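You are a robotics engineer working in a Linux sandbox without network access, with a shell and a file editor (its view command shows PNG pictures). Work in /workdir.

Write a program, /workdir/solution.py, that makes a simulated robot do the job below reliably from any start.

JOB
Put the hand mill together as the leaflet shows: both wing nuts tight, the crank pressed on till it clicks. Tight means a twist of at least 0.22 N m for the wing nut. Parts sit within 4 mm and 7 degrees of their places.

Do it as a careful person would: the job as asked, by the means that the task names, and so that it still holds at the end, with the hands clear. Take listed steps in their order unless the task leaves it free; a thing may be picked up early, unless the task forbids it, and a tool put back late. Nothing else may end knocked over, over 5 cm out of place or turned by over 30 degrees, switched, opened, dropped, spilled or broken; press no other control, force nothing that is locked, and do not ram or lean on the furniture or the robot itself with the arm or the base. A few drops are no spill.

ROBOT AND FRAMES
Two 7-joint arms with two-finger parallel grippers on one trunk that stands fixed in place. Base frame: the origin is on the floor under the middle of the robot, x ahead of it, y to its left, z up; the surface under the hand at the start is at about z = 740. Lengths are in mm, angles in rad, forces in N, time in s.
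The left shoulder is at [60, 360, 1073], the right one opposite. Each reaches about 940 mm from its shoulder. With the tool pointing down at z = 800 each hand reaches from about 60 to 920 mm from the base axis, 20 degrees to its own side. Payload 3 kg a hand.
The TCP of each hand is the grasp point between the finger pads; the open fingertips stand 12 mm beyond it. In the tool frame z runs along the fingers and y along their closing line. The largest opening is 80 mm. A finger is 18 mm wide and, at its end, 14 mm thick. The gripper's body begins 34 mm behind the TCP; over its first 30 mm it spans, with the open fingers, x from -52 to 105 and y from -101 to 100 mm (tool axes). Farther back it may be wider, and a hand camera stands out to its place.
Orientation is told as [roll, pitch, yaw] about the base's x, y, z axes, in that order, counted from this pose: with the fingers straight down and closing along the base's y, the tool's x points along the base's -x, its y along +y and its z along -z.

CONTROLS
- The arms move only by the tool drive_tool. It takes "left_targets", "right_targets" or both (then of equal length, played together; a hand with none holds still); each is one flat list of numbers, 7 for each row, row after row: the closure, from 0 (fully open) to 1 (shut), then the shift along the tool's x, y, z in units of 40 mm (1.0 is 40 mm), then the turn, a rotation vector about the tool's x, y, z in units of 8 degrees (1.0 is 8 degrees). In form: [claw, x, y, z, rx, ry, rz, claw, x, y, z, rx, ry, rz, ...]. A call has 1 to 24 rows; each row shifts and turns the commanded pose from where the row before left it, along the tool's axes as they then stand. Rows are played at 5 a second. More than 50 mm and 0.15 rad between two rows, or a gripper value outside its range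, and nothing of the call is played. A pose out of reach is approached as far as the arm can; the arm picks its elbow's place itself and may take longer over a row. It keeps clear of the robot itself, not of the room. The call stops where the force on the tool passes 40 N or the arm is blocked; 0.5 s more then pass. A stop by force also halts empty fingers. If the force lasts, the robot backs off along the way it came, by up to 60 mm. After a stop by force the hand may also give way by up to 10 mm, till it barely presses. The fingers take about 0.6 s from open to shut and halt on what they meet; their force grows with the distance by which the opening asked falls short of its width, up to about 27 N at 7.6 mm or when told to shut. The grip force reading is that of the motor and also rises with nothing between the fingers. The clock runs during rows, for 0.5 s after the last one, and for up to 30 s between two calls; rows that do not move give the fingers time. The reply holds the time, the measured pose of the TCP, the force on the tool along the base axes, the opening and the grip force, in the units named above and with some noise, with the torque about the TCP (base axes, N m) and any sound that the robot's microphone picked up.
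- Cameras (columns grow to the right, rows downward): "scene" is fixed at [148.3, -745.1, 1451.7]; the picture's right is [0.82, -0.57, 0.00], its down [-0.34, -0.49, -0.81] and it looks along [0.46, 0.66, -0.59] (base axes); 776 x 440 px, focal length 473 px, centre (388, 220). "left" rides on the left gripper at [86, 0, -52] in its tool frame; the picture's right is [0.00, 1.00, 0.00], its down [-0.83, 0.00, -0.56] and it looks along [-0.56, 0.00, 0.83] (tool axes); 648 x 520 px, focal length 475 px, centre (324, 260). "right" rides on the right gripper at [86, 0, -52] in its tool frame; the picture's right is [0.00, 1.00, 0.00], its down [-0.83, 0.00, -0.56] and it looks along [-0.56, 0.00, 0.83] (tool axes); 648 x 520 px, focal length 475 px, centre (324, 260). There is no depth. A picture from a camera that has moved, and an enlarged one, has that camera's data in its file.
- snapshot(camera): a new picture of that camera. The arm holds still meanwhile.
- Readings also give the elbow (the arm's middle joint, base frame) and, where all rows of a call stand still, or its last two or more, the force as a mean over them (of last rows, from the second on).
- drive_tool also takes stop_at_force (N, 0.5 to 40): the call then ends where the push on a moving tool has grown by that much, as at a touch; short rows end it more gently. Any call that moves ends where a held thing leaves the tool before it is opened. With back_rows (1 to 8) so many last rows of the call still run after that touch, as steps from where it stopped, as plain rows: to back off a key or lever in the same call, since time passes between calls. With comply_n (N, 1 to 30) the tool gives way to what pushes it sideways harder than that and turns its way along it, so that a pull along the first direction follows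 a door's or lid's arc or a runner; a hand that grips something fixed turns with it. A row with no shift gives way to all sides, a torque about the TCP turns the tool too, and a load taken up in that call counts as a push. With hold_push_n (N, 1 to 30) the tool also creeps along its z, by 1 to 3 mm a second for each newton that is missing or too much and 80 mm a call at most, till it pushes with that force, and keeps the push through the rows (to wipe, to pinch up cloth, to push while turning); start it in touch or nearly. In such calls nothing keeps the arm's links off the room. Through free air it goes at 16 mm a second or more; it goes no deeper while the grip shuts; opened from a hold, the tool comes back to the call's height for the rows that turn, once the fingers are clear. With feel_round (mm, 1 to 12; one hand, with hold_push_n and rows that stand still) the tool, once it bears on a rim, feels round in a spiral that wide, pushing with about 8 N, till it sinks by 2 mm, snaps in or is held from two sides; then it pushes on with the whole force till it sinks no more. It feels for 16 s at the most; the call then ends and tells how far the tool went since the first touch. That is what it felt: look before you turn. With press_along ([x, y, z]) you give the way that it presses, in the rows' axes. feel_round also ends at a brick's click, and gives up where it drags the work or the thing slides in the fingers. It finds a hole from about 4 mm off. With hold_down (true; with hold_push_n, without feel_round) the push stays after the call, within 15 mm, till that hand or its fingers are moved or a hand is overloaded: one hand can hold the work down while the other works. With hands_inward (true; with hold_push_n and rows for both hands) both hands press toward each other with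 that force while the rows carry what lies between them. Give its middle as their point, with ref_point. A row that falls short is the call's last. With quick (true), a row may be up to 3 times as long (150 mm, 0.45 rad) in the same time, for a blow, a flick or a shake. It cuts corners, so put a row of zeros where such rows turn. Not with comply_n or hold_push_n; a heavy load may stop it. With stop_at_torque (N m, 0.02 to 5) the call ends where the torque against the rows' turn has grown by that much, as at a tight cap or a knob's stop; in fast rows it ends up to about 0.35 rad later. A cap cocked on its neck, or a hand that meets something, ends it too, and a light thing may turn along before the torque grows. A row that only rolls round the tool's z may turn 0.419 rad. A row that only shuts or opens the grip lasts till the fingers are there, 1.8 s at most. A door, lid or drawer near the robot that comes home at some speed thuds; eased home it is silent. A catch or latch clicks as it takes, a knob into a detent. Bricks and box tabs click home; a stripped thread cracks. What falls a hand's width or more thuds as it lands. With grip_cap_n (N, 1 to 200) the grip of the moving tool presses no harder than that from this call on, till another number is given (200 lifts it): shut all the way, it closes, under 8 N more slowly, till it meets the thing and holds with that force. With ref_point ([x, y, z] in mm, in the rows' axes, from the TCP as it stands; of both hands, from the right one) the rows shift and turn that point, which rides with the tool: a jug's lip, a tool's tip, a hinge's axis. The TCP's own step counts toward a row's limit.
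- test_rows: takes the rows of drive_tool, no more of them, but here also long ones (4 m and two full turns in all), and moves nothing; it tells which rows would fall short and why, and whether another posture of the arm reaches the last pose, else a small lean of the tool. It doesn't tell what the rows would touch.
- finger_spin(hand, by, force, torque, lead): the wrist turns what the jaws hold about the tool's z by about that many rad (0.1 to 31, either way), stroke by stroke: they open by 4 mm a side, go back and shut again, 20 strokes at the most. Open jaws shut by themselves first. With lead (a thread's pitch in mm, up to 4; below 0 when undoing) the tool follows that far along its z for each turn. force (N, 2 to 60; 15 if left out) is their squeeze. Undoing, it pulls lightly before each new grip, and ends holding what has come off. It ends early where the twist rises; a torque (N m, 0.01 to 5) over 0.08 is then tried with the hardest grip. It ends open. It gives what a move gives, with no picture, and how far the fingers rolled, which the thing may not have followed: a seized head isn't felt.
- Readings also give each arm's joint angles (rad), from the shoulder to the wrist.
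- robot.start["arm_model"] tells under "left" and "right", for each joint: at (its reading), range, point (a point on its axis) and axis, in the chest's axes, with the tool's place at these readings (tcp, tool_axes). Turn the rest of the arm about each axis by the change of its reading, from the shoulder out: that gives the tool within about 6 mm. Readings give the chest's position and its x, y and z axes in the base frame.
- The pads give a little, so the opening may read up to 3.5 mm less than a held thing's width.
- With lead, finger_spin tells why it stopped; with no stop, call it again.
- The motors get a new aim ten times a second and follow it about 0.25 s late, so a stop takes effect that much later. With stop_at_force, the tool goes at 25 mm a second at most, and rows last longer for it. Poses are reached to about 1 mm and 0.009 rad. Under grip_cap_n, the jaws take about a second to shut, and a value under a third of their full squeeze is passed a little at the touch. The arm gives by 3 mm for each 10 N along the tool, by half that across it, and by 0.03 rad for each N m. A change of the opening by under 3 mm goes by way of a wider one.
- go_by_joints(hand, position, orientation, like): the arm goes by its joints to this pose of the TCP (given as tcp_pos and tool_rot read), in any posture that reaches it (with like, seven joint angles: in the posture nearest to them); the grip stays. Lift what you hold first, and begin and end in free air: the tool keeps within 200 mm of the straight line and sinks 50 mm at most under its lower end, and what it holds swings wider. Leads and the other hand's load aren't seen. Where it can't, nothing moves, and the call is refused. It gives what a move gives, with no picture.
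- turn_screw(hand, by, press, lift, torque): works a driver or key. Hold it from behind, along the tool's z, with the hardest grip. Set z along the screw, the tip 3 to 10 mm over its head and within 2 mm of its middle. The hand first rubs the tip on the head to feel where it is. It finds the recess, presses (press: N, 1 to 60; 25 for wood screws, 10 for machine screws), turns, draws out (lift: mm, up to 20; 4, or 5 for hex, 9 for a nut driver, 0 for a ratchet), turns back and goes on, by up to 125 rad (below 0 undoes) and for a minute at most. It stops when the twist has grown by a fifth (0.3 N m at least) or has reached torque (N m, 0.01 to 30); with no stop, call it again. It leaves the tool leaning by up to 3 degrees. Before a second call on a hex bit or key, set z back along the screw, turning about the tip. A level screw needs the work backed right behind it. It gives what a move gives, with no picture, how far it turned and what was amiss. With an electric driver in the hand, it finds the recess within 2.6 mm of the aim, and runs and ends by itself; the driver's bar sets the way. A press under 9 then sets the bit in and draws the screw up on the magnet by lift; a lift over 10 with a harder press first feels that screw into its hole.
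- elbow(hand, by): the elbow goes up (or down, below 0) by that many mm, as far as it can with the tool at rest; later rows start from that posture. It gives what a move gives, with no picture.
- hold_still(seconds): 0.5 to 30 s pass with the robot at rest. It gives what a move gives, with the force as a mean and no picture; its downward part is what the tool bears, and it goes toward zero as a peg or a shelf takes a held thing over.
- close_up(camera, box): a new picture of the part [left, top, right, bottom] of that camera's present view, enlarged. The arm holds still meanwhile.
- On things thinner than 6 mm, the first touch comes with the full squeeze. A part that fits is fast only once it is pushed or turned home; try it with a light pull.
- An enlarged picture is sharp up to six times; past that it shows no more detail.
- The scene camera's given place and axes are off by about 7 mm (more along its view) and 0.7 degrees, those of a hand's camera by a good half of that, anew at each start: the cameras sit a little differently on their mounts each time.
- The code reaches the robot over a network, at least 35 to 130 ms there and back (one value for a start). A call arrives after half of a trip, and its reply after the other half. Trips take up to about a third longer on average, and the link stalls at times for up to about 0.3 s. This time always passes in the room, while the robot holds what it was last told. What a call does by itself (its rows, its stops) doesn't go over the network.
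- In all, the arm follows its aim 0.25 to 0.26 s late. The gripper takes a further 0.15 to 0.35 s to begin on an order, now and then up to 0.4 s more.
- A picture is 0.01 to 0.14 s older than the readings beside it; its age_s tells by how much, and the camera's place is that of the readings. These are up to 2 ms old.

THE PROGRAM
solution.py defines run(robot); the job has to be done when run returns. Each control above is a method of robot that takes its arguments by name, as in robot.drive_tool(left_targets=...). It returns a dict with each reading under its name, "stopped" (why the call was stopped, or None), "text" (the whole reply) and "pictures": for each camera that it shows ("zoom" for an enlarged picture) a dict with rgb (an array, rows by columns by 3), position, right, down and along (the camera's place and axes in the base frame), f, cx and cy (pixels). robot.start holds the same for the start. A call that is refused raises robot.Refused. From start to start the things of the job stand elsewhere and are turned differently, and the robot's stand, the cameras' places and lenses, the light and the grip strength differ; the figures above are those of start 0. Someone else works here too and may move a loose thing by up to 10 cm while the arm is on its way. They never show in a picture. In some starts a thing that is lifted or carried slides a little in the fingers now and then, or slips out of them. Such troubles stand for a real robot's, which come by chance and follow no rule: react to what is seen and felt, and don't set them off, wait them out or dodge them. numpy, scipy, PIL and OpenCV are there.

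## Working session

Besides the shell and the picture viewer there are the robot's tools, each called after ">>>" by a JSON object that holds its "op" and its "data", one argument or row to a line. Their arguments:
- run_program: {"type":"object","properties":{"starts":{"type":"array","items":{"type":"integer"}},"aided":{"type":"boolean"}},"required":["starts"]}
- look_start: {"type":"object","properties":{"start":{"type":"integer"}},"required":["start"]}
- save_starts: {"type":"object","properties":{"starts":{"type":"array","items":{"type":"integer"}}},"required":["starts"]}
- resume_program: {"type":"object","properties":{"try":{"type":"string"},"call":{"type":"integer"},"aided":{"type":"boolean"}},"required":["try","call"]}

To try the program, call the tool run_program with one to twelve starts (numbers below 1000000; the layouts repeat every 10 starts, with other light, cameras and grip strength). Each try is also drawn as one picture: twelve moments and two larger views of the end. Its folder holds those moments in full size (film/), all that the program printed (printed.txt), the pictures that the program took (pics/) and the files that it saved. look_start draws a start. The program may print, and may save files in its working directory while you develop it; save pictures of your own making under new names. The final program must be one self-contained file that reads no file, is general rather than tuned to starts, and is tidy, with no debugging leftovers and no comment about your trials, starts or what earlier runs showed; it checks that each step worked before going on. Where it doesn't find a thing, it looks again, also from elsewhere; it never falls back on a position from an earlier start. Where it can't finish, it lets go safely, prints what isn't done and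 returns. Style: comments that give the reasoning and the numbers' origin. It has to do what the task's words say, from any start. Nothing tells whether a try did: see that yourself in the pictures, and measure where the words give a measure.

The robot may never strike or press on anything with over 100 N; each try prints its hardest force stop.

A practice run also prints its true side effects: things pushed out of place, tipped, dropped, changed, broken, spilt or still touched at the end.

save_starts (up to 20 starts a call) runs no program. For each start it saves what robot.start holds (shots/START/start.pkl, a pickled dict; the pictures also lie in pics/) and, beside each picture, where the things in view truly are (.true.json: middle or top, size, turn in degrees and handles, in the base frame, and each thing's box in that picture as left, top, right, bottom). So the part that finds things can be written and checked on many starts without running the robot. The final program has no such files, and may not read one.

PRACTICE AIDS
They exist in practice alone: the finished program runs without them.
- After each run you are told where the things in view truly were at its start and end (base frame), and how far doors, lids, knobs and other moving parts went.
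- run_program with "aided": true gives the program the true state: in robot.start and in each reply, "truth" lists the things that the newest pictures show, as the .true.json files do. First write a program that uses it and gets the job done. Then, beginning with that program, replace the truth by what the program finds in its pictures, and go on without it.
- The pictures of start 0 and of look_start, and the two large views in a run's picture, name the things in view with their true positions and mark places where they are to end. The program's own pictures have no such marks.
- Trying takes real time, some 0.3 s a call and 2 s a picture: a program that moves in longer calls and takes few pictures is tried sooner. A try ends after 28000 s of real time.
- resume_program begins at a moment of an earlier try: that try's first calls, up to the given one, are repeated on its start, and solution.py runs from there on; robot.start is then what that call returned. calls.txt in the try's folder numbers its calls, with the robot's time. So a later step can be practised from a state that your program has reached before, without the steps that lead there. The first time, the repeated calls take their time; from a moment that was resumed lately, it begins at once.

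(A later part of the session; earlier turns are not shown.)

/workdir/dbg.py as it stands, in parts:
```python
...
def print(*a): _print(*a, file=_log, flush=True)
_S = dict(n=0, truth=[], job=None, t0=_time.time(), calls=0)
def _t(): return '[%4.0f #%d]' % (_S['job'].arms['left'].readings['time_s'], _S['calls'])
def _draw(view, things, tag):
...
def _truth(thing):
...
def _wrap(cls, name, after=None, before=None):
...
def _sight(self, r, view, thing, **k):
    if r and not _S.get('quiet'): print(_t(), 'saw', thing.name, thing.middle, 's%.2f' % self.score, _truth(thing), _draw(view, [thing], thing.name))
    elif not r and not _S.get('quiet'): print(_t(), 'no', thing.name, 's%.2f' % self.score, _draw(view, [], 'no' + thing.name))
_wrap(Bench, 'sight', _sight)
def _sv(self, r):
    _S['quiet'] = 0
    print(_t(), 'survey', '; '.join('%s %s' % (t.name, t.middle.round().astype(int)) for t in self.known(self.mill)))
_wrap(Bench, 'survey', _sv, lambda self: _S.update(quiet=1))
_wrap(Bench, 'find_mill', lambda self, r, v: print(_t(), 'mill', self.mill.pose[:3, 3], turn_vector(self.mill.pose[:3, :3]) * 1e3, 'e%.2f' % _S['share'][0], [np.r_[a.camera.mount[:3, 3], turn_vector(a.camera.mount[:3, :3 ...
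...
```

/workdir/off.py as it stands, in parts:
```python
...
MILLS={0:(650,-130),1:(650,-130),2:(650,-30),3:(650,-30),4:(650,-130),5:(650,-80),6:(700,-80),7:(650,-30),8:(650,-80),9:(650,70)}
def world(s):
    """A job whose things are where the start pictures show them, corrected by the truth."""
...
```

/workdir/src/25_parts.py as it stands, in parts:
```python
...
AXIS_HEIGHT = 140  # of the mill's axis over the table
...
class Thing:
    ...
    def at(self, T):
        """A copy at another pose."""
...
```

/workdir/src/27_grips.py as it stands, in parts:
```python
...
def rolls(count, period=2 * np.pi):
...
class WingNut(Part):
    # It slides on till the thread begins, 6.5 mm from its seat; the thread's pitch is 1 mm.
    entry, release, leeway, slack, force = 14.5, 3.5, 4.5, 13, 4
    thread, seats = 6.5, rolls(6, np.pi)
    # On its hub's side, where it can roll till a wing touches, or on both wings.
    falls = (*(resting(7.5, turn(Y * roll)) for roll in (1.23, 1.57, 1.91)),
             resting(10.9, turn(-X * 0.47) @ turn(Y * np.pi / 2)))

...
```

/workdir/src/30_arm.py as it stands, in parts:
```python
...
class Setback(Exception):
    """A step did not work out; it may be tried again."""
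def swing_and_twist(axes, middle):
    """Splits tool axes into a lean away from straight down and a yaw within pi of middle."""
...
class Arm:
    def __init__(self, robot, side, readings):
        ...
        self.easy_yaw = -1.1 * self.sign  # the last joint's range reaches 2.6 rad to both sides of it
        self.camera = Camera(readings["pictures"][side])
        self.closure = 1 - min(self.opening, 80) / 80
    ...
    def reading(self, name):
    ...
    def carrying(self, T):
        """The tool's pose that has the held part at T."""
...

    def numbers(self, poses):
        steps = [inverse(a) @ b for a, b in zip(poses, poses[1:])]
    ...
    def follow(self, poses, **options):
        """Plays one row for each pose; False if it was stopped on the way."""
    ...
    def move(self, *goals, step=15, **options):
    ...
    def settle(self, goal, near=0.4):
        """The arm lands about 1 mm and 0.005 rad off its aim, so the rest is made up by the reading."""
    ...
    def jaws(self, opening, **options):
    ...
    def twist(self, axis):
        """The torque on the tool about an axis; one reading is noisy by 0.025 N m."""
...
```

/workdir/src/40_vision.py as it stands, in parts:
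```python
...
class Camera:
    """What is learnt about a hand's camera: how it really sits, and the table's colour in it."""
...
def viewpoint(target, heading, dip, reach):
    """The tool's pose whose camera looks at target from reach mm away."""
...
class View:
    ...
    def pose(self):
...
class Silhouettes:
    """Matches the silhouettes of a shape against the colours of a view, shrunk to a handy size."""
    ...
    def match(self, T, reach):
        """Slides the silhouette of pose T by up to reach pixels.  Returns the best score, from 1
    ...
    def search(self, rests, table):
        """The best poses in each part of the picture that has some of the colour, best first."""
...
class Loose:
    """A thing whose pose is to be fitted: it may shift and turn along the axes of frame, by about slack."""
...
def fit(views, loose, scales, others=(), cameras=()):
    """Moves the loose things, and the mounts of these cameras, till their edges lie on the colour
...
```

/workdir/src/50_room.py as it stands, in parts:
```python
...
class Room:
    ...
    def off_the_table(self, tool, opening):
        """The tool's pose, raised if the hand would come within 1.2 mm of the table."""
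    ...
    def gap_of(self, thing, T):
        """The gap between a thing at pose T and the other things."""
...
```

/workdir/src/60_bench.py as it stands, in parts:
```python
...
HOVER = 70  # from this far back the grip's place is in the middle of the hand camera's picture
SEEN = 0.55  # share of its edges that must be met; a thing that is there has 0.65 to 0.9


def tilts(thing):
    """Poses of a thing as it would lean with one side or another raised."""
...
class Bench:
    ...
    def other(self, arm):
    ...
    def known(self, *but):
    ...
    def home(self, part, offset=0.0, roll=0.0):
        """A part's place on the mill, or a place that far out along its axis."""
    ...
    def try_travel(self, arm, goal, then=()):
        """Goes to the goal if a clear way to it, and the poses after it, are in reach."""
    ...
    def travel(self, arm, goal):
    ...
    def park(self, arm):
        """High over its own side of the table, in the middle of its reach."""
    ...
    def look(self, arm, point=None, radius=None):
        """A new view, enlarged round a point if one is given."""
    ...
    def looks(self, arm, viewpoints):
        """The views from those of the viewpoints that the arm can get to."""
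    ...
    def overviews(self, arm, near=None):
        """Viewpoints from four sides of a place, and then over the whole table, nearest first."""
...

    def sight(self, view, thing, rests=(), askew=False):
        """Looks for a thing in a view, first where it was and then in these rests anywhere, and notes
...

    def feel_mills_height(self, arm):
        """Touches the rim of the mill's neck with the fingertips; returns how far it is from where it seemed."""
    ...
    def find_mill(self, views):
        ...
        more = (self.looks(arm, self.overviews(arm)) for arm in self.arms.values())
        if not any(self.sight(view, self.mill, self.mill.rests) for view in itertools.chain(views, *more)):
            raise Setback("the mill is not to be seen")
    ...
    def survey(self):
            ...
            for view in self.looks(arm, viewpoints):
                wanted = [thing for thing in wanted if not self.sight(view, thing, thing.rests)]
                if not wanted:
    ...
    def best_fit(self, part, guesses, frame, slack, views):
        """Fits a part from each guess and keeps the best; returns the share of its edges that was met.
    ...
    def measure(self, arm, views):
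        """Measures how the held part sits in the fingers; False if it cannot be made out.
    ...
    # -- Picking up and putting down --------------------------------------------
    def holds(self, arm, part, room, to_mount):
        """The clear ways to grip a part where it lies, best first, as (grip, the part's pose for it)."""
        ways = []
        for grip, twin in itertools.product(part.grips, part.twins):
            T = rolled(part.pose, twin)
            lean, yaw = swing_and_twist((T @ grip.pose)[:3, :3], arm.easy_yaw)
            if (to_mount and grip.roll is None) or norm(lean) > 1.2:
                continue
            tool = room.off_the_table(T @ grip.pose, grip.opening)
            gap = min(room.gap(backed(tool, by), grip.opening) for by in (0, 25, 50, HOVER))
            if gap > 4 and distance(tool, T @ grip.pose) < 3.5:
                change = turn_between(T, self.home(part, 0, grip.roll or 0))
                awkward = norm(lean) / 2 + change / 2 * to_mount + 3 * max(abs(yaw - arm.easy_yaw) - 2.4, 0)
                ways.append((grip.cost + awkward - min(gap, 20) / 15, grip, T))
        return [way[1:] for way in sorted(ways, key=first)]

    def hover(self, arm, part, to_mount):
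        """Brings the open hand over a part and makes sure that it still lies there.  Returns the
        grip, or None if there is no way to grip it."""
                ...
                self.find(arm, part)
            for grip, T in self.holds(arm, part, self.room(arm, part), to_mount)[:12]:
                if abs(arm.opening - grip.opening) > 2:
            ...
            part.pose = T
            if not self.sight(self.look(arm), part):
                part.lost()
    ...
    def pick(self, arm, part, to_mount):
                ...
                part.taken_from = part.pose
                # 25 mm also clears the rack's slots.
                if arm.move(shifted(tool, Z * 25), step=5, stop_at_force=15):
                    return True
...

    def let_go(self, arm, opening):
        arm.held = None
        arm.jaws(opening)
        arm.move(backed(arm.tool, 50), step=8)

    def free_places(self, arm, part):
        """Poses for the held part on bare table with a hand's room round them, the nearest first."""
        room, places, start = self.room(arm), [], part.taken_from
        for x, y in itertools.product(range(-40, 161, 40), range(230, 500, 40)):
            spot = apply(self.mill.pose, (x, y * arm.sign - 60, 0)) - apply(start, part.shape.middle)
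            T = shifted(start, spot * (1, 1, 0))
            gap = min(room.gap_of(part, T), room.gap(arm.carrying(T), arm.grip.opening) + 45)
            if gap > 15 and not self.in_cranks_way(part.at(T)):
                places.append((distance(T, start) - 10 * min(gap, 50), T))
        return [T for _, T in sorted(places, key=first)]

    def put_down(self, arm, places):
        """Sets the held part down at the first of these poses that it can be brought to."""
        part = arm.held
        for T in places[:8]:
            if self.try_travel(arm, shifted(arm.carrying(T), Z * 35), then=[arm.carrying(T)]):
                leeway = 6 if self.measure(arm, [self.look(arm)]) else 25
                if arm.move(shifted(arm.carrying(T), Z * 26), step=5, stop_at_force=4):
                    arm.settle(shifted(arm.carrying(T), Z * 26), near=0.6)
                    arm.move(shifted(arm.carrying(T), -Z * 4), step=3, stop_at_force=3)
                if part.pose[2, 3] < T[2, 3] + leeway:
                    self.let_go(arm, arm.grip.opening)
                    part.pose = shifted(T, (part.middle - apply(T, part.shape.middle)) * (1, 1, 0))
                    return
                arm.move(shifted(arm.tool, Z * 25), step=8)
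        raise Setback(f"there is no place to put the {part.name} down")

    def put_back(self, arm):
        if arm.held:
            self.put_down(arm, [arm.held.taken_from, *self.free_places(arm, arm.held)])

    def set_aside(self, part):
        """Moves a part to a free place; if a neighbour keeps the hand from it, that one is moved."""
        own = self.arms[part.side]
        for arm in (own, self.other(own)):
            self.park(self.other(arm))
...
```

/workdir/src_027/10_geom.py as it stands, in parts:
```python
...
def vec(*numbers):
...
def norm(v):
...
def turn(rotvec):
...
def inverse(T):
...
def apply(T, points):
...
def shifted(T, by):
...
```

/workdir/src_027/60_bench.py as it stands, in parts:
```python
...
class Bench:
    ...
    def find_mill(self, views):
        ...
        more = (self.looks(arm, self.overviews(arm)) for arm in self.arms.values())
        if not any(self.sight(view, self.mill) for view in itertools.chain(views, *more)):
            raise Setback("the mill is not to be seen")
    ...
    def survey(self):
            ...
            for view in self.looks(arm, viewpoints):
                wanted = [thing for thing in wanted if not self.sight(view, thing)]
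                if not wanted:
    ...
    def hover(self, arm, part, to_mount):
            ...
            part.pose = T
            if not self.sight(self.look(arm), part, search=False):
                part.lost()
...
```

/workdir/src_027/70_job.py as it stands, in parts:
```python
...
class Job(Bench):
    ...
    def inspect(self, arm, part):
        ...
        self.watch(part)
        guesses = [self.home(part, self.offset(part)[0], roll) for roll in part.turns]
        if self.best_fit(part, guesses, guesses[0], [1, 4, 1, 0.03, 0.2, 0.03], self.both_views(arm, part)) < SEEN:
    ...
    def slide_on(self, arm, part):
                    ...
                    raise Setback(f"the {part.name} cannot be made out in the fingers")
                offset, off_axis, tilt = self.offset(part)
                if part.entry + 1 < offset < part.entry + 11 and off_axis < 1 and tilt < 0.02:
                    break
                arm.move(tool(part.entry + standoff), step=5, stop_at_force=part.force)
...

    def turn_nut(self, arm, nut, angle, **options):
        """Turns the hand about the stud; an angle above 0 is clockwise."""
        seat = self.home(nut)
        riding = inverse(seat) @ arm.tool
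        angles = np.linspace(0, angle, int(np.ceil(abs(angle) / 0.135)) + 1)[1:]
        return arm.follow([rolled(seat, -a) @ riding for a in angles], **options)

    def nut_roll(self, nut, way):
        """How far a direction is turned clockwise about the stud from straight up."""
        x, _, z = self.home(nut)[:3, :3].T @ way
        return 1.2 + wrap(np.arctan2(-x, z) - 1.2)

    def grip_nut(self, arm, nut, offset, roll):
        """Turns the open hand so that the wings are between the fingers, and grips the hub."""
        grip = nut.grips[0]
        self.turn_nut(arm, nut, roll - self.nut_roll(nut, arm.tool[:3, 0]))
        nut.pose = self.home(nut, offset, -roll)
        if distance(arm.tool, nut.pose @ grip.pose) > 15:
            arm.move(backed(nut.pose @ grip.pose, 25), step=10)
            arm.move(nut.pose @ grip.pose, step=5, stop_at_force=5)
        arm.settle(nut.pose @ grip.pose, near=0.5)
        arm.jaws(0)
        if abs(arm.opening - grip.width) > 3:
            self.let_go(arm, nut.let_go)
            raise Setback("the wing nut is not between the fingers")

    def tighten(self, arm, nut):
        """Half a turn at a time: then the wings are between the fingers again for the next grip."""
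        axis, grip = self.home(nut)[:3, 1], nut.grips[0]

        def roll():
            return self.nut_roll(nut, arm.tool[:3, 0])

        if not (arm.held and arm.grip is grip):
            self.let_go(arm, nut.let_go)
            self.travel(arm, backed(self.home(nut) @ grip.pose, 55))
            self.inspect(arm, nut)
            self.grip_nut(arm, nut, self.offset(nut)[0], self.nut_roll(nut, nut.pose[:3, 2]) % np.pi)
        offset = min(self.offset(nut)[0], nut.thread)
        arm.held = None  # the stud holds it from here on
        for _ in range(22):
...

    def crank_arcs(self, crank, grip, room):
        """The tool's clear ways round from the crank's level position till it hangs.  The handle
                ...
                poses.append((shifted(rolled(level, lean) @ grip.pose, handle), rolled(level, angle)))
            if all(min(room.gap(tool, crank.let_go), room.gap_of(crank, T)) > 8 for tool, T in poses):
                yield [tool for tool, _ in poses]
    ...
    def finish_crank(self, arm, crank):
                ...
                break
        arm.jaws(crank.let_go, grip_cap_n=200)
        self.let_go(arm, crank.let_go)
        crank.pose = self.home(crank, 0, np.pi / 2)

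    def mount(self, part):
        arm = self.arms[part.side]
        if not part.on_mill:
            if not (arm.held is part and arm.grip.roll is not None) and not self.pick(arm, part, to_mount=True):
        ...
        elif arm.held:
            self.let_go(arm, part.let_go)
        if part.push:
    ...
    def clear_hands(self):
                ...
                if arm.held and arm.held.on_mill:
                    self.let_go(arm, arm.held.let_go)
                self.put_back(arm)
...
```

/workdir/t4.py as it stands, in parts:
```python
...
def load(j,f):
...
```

View /workdir/m.jpg

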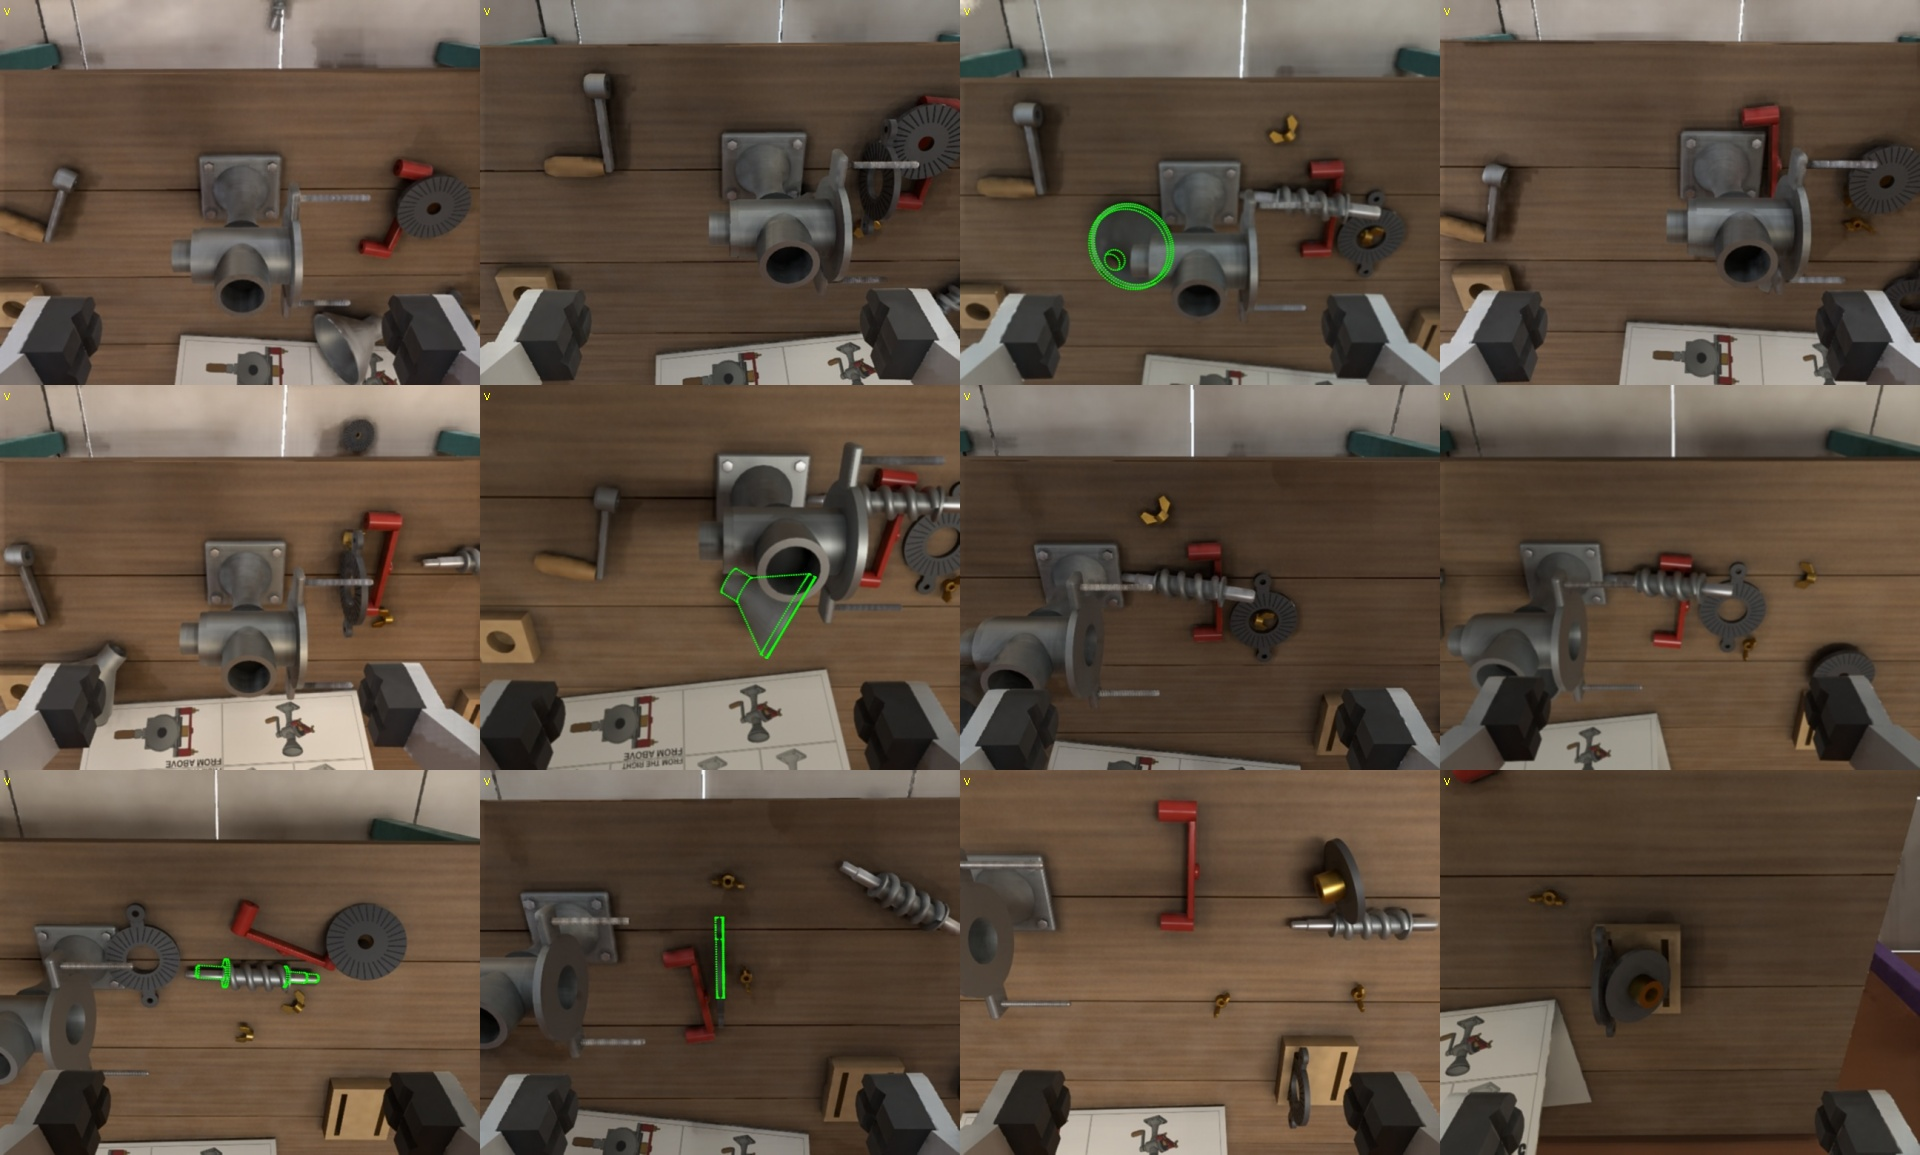

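```bash
cd /workdir && cat > ed.py <<'E'
def sub(f,a,b):
    s=open(f).read(); assert s.count(a)==1,(f,a,s.count(a)); open(f,'w').write(s.replace(a,b))
def between(f,a,b,new):
    s=open(f).read(); i=s.index(a); j=s.index(b,i) if b else len(s); open(f,'w').write(s[:i]+new+s[j:])
G,A,V,R,B,J,P='src/27_grips.py','src/30_arm.py','src/40_vision.py','src/50_room.py','src/60_bench.py','src/70_job.py','src/25_parts.py'
E
python3 - <<'E'
from ed import *
between(B,'    def sight(','    def feel_mills_height','''    def rate(self, view, thing, T, slack):
        """Fits a thing to one view, beginning at pose T.  Returns a score and the pose: silhouette
        and edges each add about 0.75 on the right thing and under 0.55 on a wrong one."""
        found = thing.at(T)
        share, = fit([view], [Loose(found, pose(found.middle), slack)], (4, 2.5, 1.5, 1, 0.6), self.known(thing))
        return share + self.silhouettes(view, thing).match(found.pose, 0)[0], found.pose

    def silhouettes(self, view, thing):
        return Silhouettes(view, thing, self.known(thing, self.rack), self.table)

    def sight(self, view, thing, search=True):
        """Looks for a thing in a view, first where it was, and notes its pose if it is there."""
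        best = (0, None) if thing.pose is None else self.rate(view, thing, thing.pose, IN_PLACE)
        if search and best[0] < 1.3:
            guesses = self.silhouettes(view, thing).search(thing.rests, self.table)[:4]
            best = max([best, *(self.rate(view, thing, T, LEVEL) for T in guesses)], key=first)
        if best[0] > 1.15:
            thing.pose = best[1]
        return best[0] > 1.15

    def hints(self, view, part):
        """The likeliest poses in a view of a part that may have fallen and lie anyhow."""
        guesses = self.silhouettes(view, part).search((*part.rests, *part.falls), self.table)
        guesses += [tilted for T in guesses[:2] for tilted in tilts(part.at(T))]
        fits = sorted((self.rate(view, part, T, ASKEW) for T in guesses), key=first, reverse=True)
        return [T for score, T in fits[:3] if score > 0.9]

    def examine(self, arm, view, part):
        """Follows up a hint from two more sides, since one view tells little of how a part leans."""
        views, guesses = [view], self.hints(view, part)
        if not guesses:
            return False
        middle = part.at(guesses[0]).middle
        sides = (viewpoint(middle, heading * arm.sign, 0.85, 300) for heading in (-1.4, 0.2, -2.6, 1.2, -0.6))
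        for view in itertools.islice(self.looks(arm, sides), 2):
            views.append(view)
            guesses += self.hints(view, part)
        return self.best_fit(part, guesses, pose(middle), [10] * 3 + [0.2] * 3, views) > SEEN

    def find(self, arm, part):
        strayed = part.last_seen is not None
        for looker in (arm, self.other(arm)):
            if not looker.held:
                looker.jaws(80)
                for view in self.looks(looker, self.overviews(looker, part.last_seen.middle if strayed else None)):
                    if self.examine(looker, view, part) if strayed else self.sight(view, part):
                        return
                self.park(looker)
        raise Setback(f"the {part.name} is not to be seen")

''')
sub(B,'self.sight(view, self.mill, self.mill.rests) for','self.sight(view, self.mill) for')
sub(B,'if not self.sight(view, thing, thing.rests)]','if not self.sight(view, thing)]')
sub(B,'if not self.sight(self.look(arm), part):','if not self.sight(self.look(arm), part, search=False):')
sub(B,'''a thing that is there has 0.65 to 0.9
''','''a thing that is there has 0.65 to 0.9
# How far a fit may move a thing on the table: along x, y, z and about them.
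IN_PLACE, LEVEL, ASKEW = [2, 2, 0.7, 0.02, 0.02, 0.3], [20, 20, 0.7, 0.02, 0.02, 0.3], [20, 20, 5, 0.2, 0.2, 0.3]
''')
between(B,'    def holds(','    def hover(','''    def holds(self, arm, part, room, to_mount):
        """The clear ways to grip a part where it lies, best first, as (cost, grip, the part's pose for it)."""
        ways = []
        for grip, twin in itertools.product(part.grips, part.twins):
            T = part.pose @ twin
            if (to_mount and grip.roll is None) or (T @ grip.pose)[2, 2] > -0.1:
                continue
            tool = room.off_the_table(T @ grip.pose, grip.opening)
            if distance(tool, T @ grip.pose) > 5:
                continue
            passed = shifted(tool, Z * LIFT), *(backed(tool, by) for by in (0, 25, 50, HOVER))
            gap = min(room.gap(there, grip.opening) for there in passed)
            if gap > 4:
                change = turn_between(T, self.home(part, 0, grip.roll or 0))
                ways.append((grip.cost + arm.strain(tool) + 0.6 * change * to_mount - min(gap, 20) / 15, grip, T))
        return sorted(ways, key=first)

''')
sub(B,'for grip, T in self.holds(arm, part, self.room(arm, part), to_mount)[:12]:','for _, grip, T in self.holds(arm, part, self.room(arm, part), to_mount)[:20]:')
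sub(B,'''                # 25 mm also clears the rack's slots.
                if arm.move(shifted(tool, Z * 25), step=5''','''                if arm.move(shifted(tool, Z * LIFT), step=5''')
sub(B,'''SEEN = 0.55''','''LIFT = 25  # straight up after a pick; that clears the rack's slots
SEEN = 0.55''')
between(B,'    def let_go(','    def set_aside(','''    def let_go(self, arm, opening):
        arm.held = None
        arm.jaws(min(opening, 80))
        arm.move(backed(arm.tool, 50), step=8)

    def free_places(self, arm, part):
        """Poses for the held part on bare table, best first: with room round them, and turned so
        that the part is easily picked up for mounting."""
        room, own, grip = self.room(arm), self.arms[part.side], arm.grip
        lying = part.at(rolled(part.taken_from @ grip.pose, grip.tip) @ inverse(grip.pose))
        centred = shifted(lying.pose, -vec(*lying.middle[:2], lying.bottom))
        spots = [apply(self.mill.pose, (x, y * own.sign - 60, -AXIS_HEIGHT))
                 for x, y in itertools.product(range(-40, 161, 40), range(230, 500, 40))]
        spots.sort(key=lambda spot: norm(spot - lying.middle) - 10 * room.gap_of(part, pose(spot) @ centred))
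        places = []
        for (rank, spot), yaw in itertools.product(enumerate(spots[:10]), np.arange(-4, 4) * np.pi / 4):
            there = part.at(pose(spot, turn(Z * yaw)) @ centred)
            tool = there.pose @ inverse(grip.pose @ arm.hold) @ grip.pose
            if min(room.gap_of(part, there.pose) - 10, room.gap(tool, grip.opening)) > 4 and not self.in_cranks_way(there):
                next_pick = [cost for cost, _, _ in self.holds(own, there, room, True)]
                places.append((rank / 5 + abs(yaw) / 2 + arm.strain(tool) + min(next_pick, default=10), there.pose))
        return [T for _, T in sorted(places, key=first)]

    def put_down(self, arm, places):
        """Sets the held part down at the first of these poses that it can be brought to."""
        part = arm.held
        for T in places[:20]:
            if self.try_travel(arm, shifted(arm.carrying(T), Z * 35), then=[arm.carrying(T)]):
                leeway = 6 if self.measure(arm, [self.look(arm)]) else 25
                if arm.move(shifted(arm.carrying(T), Z * 26), step=5, stop_at_force=4):
                    arm.settle(shifted(arm.carrying(T), Z * 26), near=0.6)
                    arm.move(shifted(arm.carrying(T), -Z * 4), step=3, stop_at_force=3)
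                if part.pose[2, 3] < T[2, 3] + leeway:
                    self.let_go(arm, arm.grip.opening)
                    part.pose = shifted(T, (part.middle - part.at(T).middle) * (1, 1, 0))
                    return
                arm.move(shifted(arm.tool, Z * 25), step=8)
        raise Setback(f"there is no place to put the {part.name} down")

    def put_back(self, arm):
        if arm.held:
            part = arm.held
            self.put_down(arm, [part.taken_from] * (part.last_seen is None) + self.free_places(arm, part))

''')
sub(B,'tool = there.pose @ inverse(grip.pose @ arm.hold) @ grip.pose','tool = arm.carrying(there.pose)')
sub(A,'''        self.camera = Camera(''','''        self.shoulder = readings["chest position"] + vec(*readings["arm_model"][side]["point"][0]) @ readings["chest axes"]
        self.camera = Camera(''')
sub(A,'''    def numbers(self''','''    def strain(self, tool):
        """How awkward a pose is: by its lean, the last joint's range, and the stretch to the wrist,
        which lies 210 mm behind the TCP and gets about 800 mm from the shoulder."""
        lean, yaw = swing_and_twist(tool[:3, :3], self.easy_yaw)
        stretch = norm(backed(tool, 210)[:3, 3] - self.shoulder)
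        return norm(lean) / 2 + 3 * max(abs(yaw - self.easy_yaw) - 2.4, 0) + max(stretch - 770, 0) / 20

    def numbers(self''')
# job
sub(J,'''        guesses = [self.home(part, self.offset(part)[0], roll) for roll in part.turns]''','''        guesses = [self.home(part, self.offset(part)[0]) @ seat for seat in part.seats]''')
between(J,'    def turn_nut(','    def crank_arcs(','''    def turn_nut(self, arm, nut, angle, **options):
        """Turns the hand about the stud; an angle above 0 is clockwise."""
        seat = self.home(nut)
        riding = inverse(seat) @ arm.tool
        angles = np.linspace(0, angle, int(np.ceil(abs(angle) / 0.135)) + 1)[1:]
        return arm.follow([rolled(seat, -a) @ riding for a in angles], **options)

    def nut_roll(self, nut, way):
        """How far a direction is turned clockwise about the stud from straight up."""
        x, _, z = self.home(nut)[:3, :3].T @ way
        return 1.2 + wrap(np.arctan2(-x, z) - 1.2)

    def grip_nut(self, arm, nut, offset, roll):
        """Turns the open hand, well off the bridge, till the wings are between the fingers, and grips the hub."""
        def tool(roll, back):
            return backed(self.home(nut, offset, -roll) @ nut.grips[0].pose, back)

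        now = self.nut_roll(nut, arm.tool[:3, 0])
        arm.move(tool(now, 14), step=8)
        arm.follow([tool(angle, 14) for angle in np.linspace(now, roll, int(abs(roll - now) / 0.13) + 2)[1:]])
        nut.pose = self.home(nut, offset, -roll)
        arm.move(tool(roll, 2), step=5, stop_at_force=6)
        arm.settle(tool(roll, 2), near=0.5)
        arm.jaws(0)
        if abs(arm.opening - nut.grips[0].width) > 3:
            self.let_go(arm, nut.span)
            raise Setback("the wing nut is not between the fingers")

    def tighten(self, arm, nut):
        """Half a turn at a time: then the wings are between the fingers again for the next grip."""
        axis, grip = self.home(nut)[:3, 1], nut.grips[0]

        def roll():
            return self.nut_roll(nut, arm.tool[:3, 0])

        if not (arm.held and arm.grip is grip):
            self.let_go(arm, nut.span)
            self.travel(arm, backed(self.home(nut) @ grip.pose, 55))
            self.inspect(arm, nut)
            self.grip_nut(arm, nut, self.offset(nut)[0], self.nut_roll(nut, nut.pose[:3, 2]) % np.pi)
        offset = min(self.offset(nut)[0], nut.thread)
        arm.held = None  # the stud holds it from here on
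        for _ in range(22):
            seated = not self.turn_nut(arm, nut, max(np.pi - max(roll() - 0.3, 0), 0.1),
                                       hold_push_n=4, stop_at_torque=0.12)
            offset = 0 if seated and offset < 2 else max(offset - 0.5, 0)
            while seated and roll() < 3.7:
                self.turn_nut(arm, nut, 0.08)
                if arm.reading("torque") @ axis > TIGHT - 0.05 and arm.twist(axis) > TIGHT:
                    return self.let_go(arm, nut.span)
            arm.jaws(nut.span)
            # On a seated nut the hub slips till the wings lie against the fingers' edges, 0.5 rad behind.
            self.grip_nut(arm, nut, offset, roll() - np.pi - 0.3 * seated)
        self.let_go(arm, nut.span)
        raise Setback("the wing nut does not get tight")

''')
sub(G,'''    entry, release, leeway, slack, force = 14.5, 3.5, 4.5, 13, 4
    thread, seats = 6.5, rolls(6, np.pi)
''','''    entry, release, leeway, slack, force = 14.5, 3.5, 4.5, 13, 4
    thread, seats = 6.5, rolls(6, np.pi)
    span = 48  # the opening that lets the fingers pass its wings
''')
sub(J,'room.gap(tool, crank.let_go)','room.gap(tool, grip.opening)')
sub(J,'''        arm.jaws(crank.let_go, grip_cap_n=200)
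        self.let_go(arm, crank.let_go)''','''        arm.jaws(arm.grip.width + crank.slack, grip_cap_n=200)
        self.let_go(arm, arm.grip.width + crank.slack)''')
sub(J,'self.let_go(arm, part.let_go)','self.let_go(arm, arm.grip.width + part.slack)')
sub(J,'self.let_go(arm, arm.held.let_go)','self.let_go(arm, arm.grip.width + arm.held.slack)')
sub(J,'''    def mount(self, part):
        arm = self.arms[part.side]
''','''    def look_on_mill(self, arm, part):
        """A part that slipped when it was lined up with its place may have stayed on the mill."""
        offset, off_axis, _ = self.offset(part.last_seen)
        if off_axis < 25 and offset < part.entry + 80 * isinstance(part, Hopper):
            part.pose = self.home(part, min(offset, part.entry - 4))
            self.let_go(arm, arm.grip.opening)
            with contextlib.suppress(Setback):
                self.inspect(arm, part)
                part.on_mill = not isinstance(part, Hopper) or self.is_home(part)

    def is_home(self, part):
        offset, off_axis, tilt = self.offset(part)
        return np.hypot(offset, off_axis) < 3.5 and tilt < 0.1

    def mount(self, part):
        arm = self.arms[part.side]
        if part.pose is None:
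            self.look_on_mill(arm, part)
''')
sub(J,'''        offset, off_axis, tilt = self.offset(part)
        if np.hypot(offset, off_axis) > 3.5 or tilt > 0.1:
''','''        if not self.is_home(part):
''')
sub('dbg.py',"'s%.2f' % self.score, _truth(thing)","'s%.2f' % _S.pop('sc', 0), _truth(thing)")
sub('dbg.py',"'s%.2f' % self.score, _draw","'s%.2f' % _S.pop('sc', 0), _draw")
sub('dbg.py',"_wrap(Bench, 'sight', _sight)","""_wrap(Bench, 'sight', _sight)
_wrap(Bench, 'rate', lambda self, r, *a: _S.update(sc=max(_S.get('sc', 0), r[0])))
def _ex(self, r, arm, view, p):
    print(_t(), 'examine', p.name, r, 's%.2f' % _S.pop('sc', 0), _S['bf'], *([p.middle, 'tilt %.0f' % np.degrees(angle_between(p.pose[:3, 1], Z)), _truth(p)] if r else []), [_draw(v, [p] if r else [], 'ex' + p.name) for v in (_S['views'] if _S['bf'] else [view])]); _S['bf'] = ''
_wrap(Bench, 'examine', _ex)""")
E
sh mk.sh; cat > t7.py <<'E'
exec(open('off.py').read())
for s in range(10):
    j=world(s); o=[]
    for p in j.parts:
        arm=j.arms[p.side]; t0=time.time()
        h=j.holds(arm,p,j.room(arm,p),True); w=j.in_the_way(p) if p in j.parts[3:] else False
        o.append(f"{p.name[:5]}:{len(h)}/g{p.grips.index(h[0][1]) if h else '-'}" + (f"*t{np.degrees(turn_between(h[0][2],p.pose)):.0f}" if h and 'plate' in p.name else ''))
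        if w:
            m=j.holds(arm,p,j.room(arm,p),False); o[-1]+=f" WAY({len(m)})"
            if m:
                _,g,T=m[0]; p.pose=p.taken_from=T; arm.held,arm.grip,arm.hold=p,g,inverse(g.pose); t0=time.time(); f=j.free_places(arm,p); arm.held=None
                o[-1]+=f" ->{len(f)} {p.at(f[0]).middle[:2].round() if f else ''} {time.time()-t0:.1f}s"
                if f: p.pose=f[0]
    print(s,'; '.join(o))
E
python3 t7.py
```

```text
0 auger:3/g1; eared:7/g0*t0; hubbe:17/g0*t0; bridg:6/g0; wing :5/g0; wing :5/g0; crank:1/g1; hoppe:48/g0
1 auger:3/g1; eared:7/g0*t0; hubbe:24/g0*t0; bridg:5/g0; wing :1/g0; wing :0/g- WAY(0); crank:0/g- WAY(11) ->76 [ 610. -500.] 0.2s; hoppe:48/g0
2 auger:3/g1; eared:9/g0*t0; hubbe:21/g0*t0; bridg:4/g1; wing :3/g59; wing :4/g0; crank:1/g1; hoppe:48/g0
3 auger:3/g1; eared:8/g0*t0; hubbe:23/g0*t0; bridg:4/g0; wing :1/g59; wing :3/g79; crank:1/g1; hoppe:32/g0
4 auger:3/g1; eared:10/g0*t0; hubbe:24/g0*t0; bridg:6/g0; wing :7/g0; wing :7/g0; crank:1/g1; hoppe:34/g0 WAY(34) ->80 [ 610. -620.] 2.4s
5 auger:3/g1; eared:10/g0*t0; hubbe:24/g0*t0; bridg:6/g0; wing :3/g79; wing :7/g0; crank:1/g1; hoppe:39/g0
6 auger:3/g1; eared:10/g0*t0; hubbe:24/g0*t0; bridg:4/g0; wing :3/g0; wing :4/g0; crank:1/g1; hoppe:22/g0
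7 auger:3/g1; eared:10/g0*t0; hubbe:24/g0*t0; bridg:6/g0; wing :5/g0; wing :2/g79 WAY(14) ->0  0.1s; crank:1/g1; hoppe:34/g0
8 auger:3/g1; eared:10/g0*t0; hubbe:23/g0*t0; bridg:6/g0; wing :2/g0; wing :1/g0; crank:1/g1; hoppe:48/g0
9 auger:3/g1; eared:10/g0*t0; hubbe:24/g0*t0; bridg:6/g0; wing :3/g59 WAY(7) ->0  0.1s; wing :4/g0; crank:1/g1; hoppe:31/g0
```

```bash
cd /workdir && cat > t8.py <<'E'
exec(open('t4.py').read().split("if __name__")[0])
outs=[]
for s in (30,34,36,39):
    j=world(s%10); m=MILLS[s%10]
    xs,ys=np.meshgrid(np.arange(-300,700,3.),np.arange(900,-900,-3.),indexing='ij'); P=np.dstack([m[0]-xs+400,m[1]+ys,0*xs+740])
    acc=[]
    for f in sorted(glob.glob(f'runs/027_start{s}/pics/*.json')):
        if 'zoom' in f: continue
        d=json.load(open(f)); im=cv2.imread(f[:-5]+'.png')
        if d['position'][2]<1000: continue
        q=(P-d['position'])@np.array([d['right'],d['down'],d['along']]).T; uv=(q[...,:2]/np.maximum(q[...,2:],1)*d['f']+(d['cx'],d['cy'])).astype(np.float32)
        o=cv2.remap(im,uv,None,cv2.INTER_LINEAR).astype(float); o[(uv[...,0]<0)|(uv[...,0]>im.shape[1]-1)|(uv[...,1]<0)|(uv[...,1]>im.shape[0]*(1 if 'scene' in f else .72)-1)]=np.nan; acc.append(o)
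    o=np.nan_to_num(np.nanmedian(acc,0)).astype(np.uint8)
    for x in (-40,160):
        for y in (170,410,-290,-530): cv2.circle(o,(int((900-y)/3),int((700-x)/3)),3,(0,255,0),-1)
    cv2.imwrite(f'v/o{s}.jpg',o); outs.append(f'v/o{s}.jpg')
E
python3 t8.py 2>/dev/null; python3 mont.py m.jpg 2 700 v/o30.jpg v/o34.jpg v/o36.jpg v/o39.jpg
```

```text
(no output)
```

View /workdir/m.jpg

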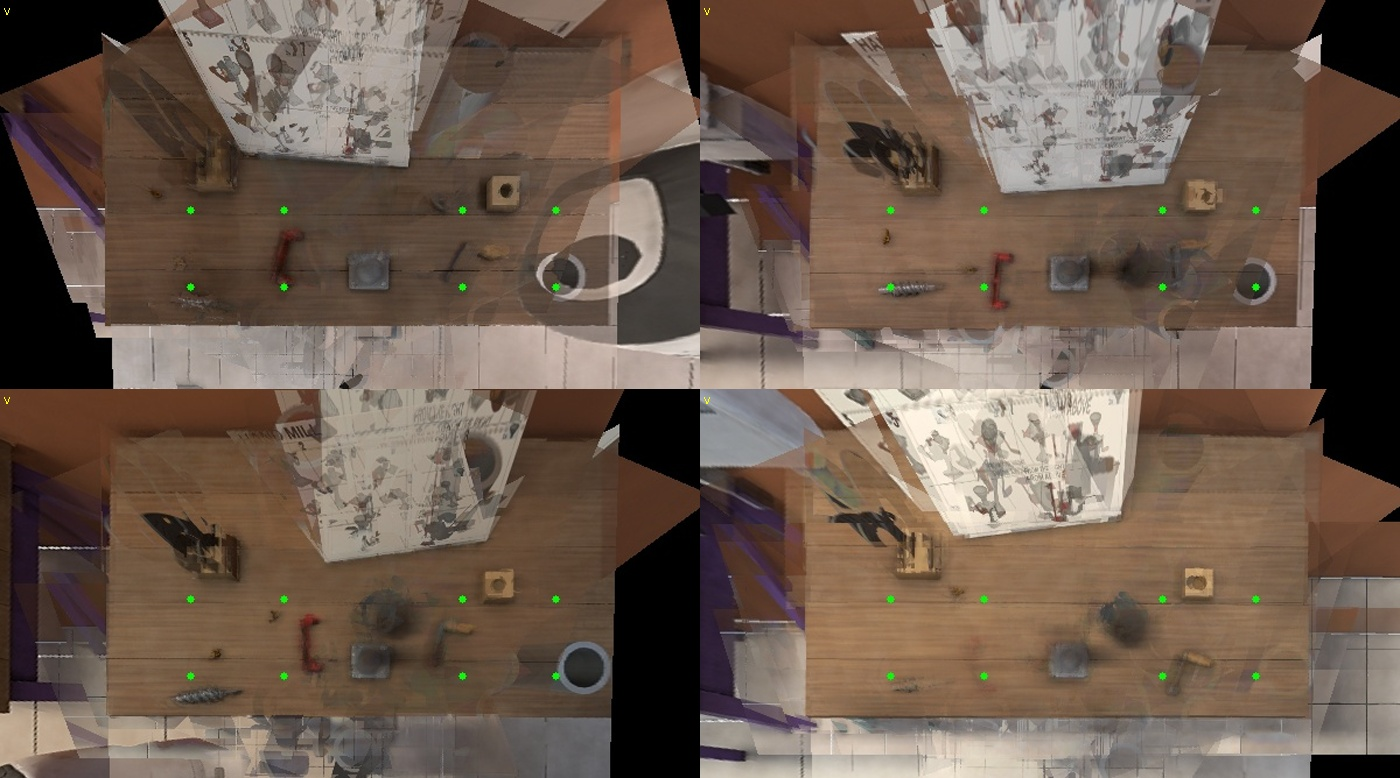

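```bash
cd /workdir && ls runs/027_start34/pics | head -40 | tr '\n' ' '; python3 mont.py m.jpg 3 620 runs/027_start34/pics/000_scene.png runs/027_start36/pics/000_scene.png runs/027_start30/pics/000_scene.png $(ls runs/027_start34/pics/*right.png | sed -n '7,8p') $(ls runs/027_start36/pics/*right.png | sed -n '7p')
```

```text
000_left.json 000_left.png 000_right.json 000_right.png 000_scene.json 000_scene.png 005_right.json 005_right.png 009_right.json 009_right.png 013_right.json 013_right.png 016_right.json 016_right.png 019_right.json 019_right.png 027_left.json 027_left.png 030_left.json 030_left.png 034_left.json 034_left.png 037_left.json 037_left.png 055_right.json 055_right.png 059_right.json 059_right.png 065_left.json 065_left.png 068_left.json 068_left.png 072_left.json 072_left.png 079_right.json 079_right.png 094_right.json 094_right.png 108_left.json 108_left.png 
```

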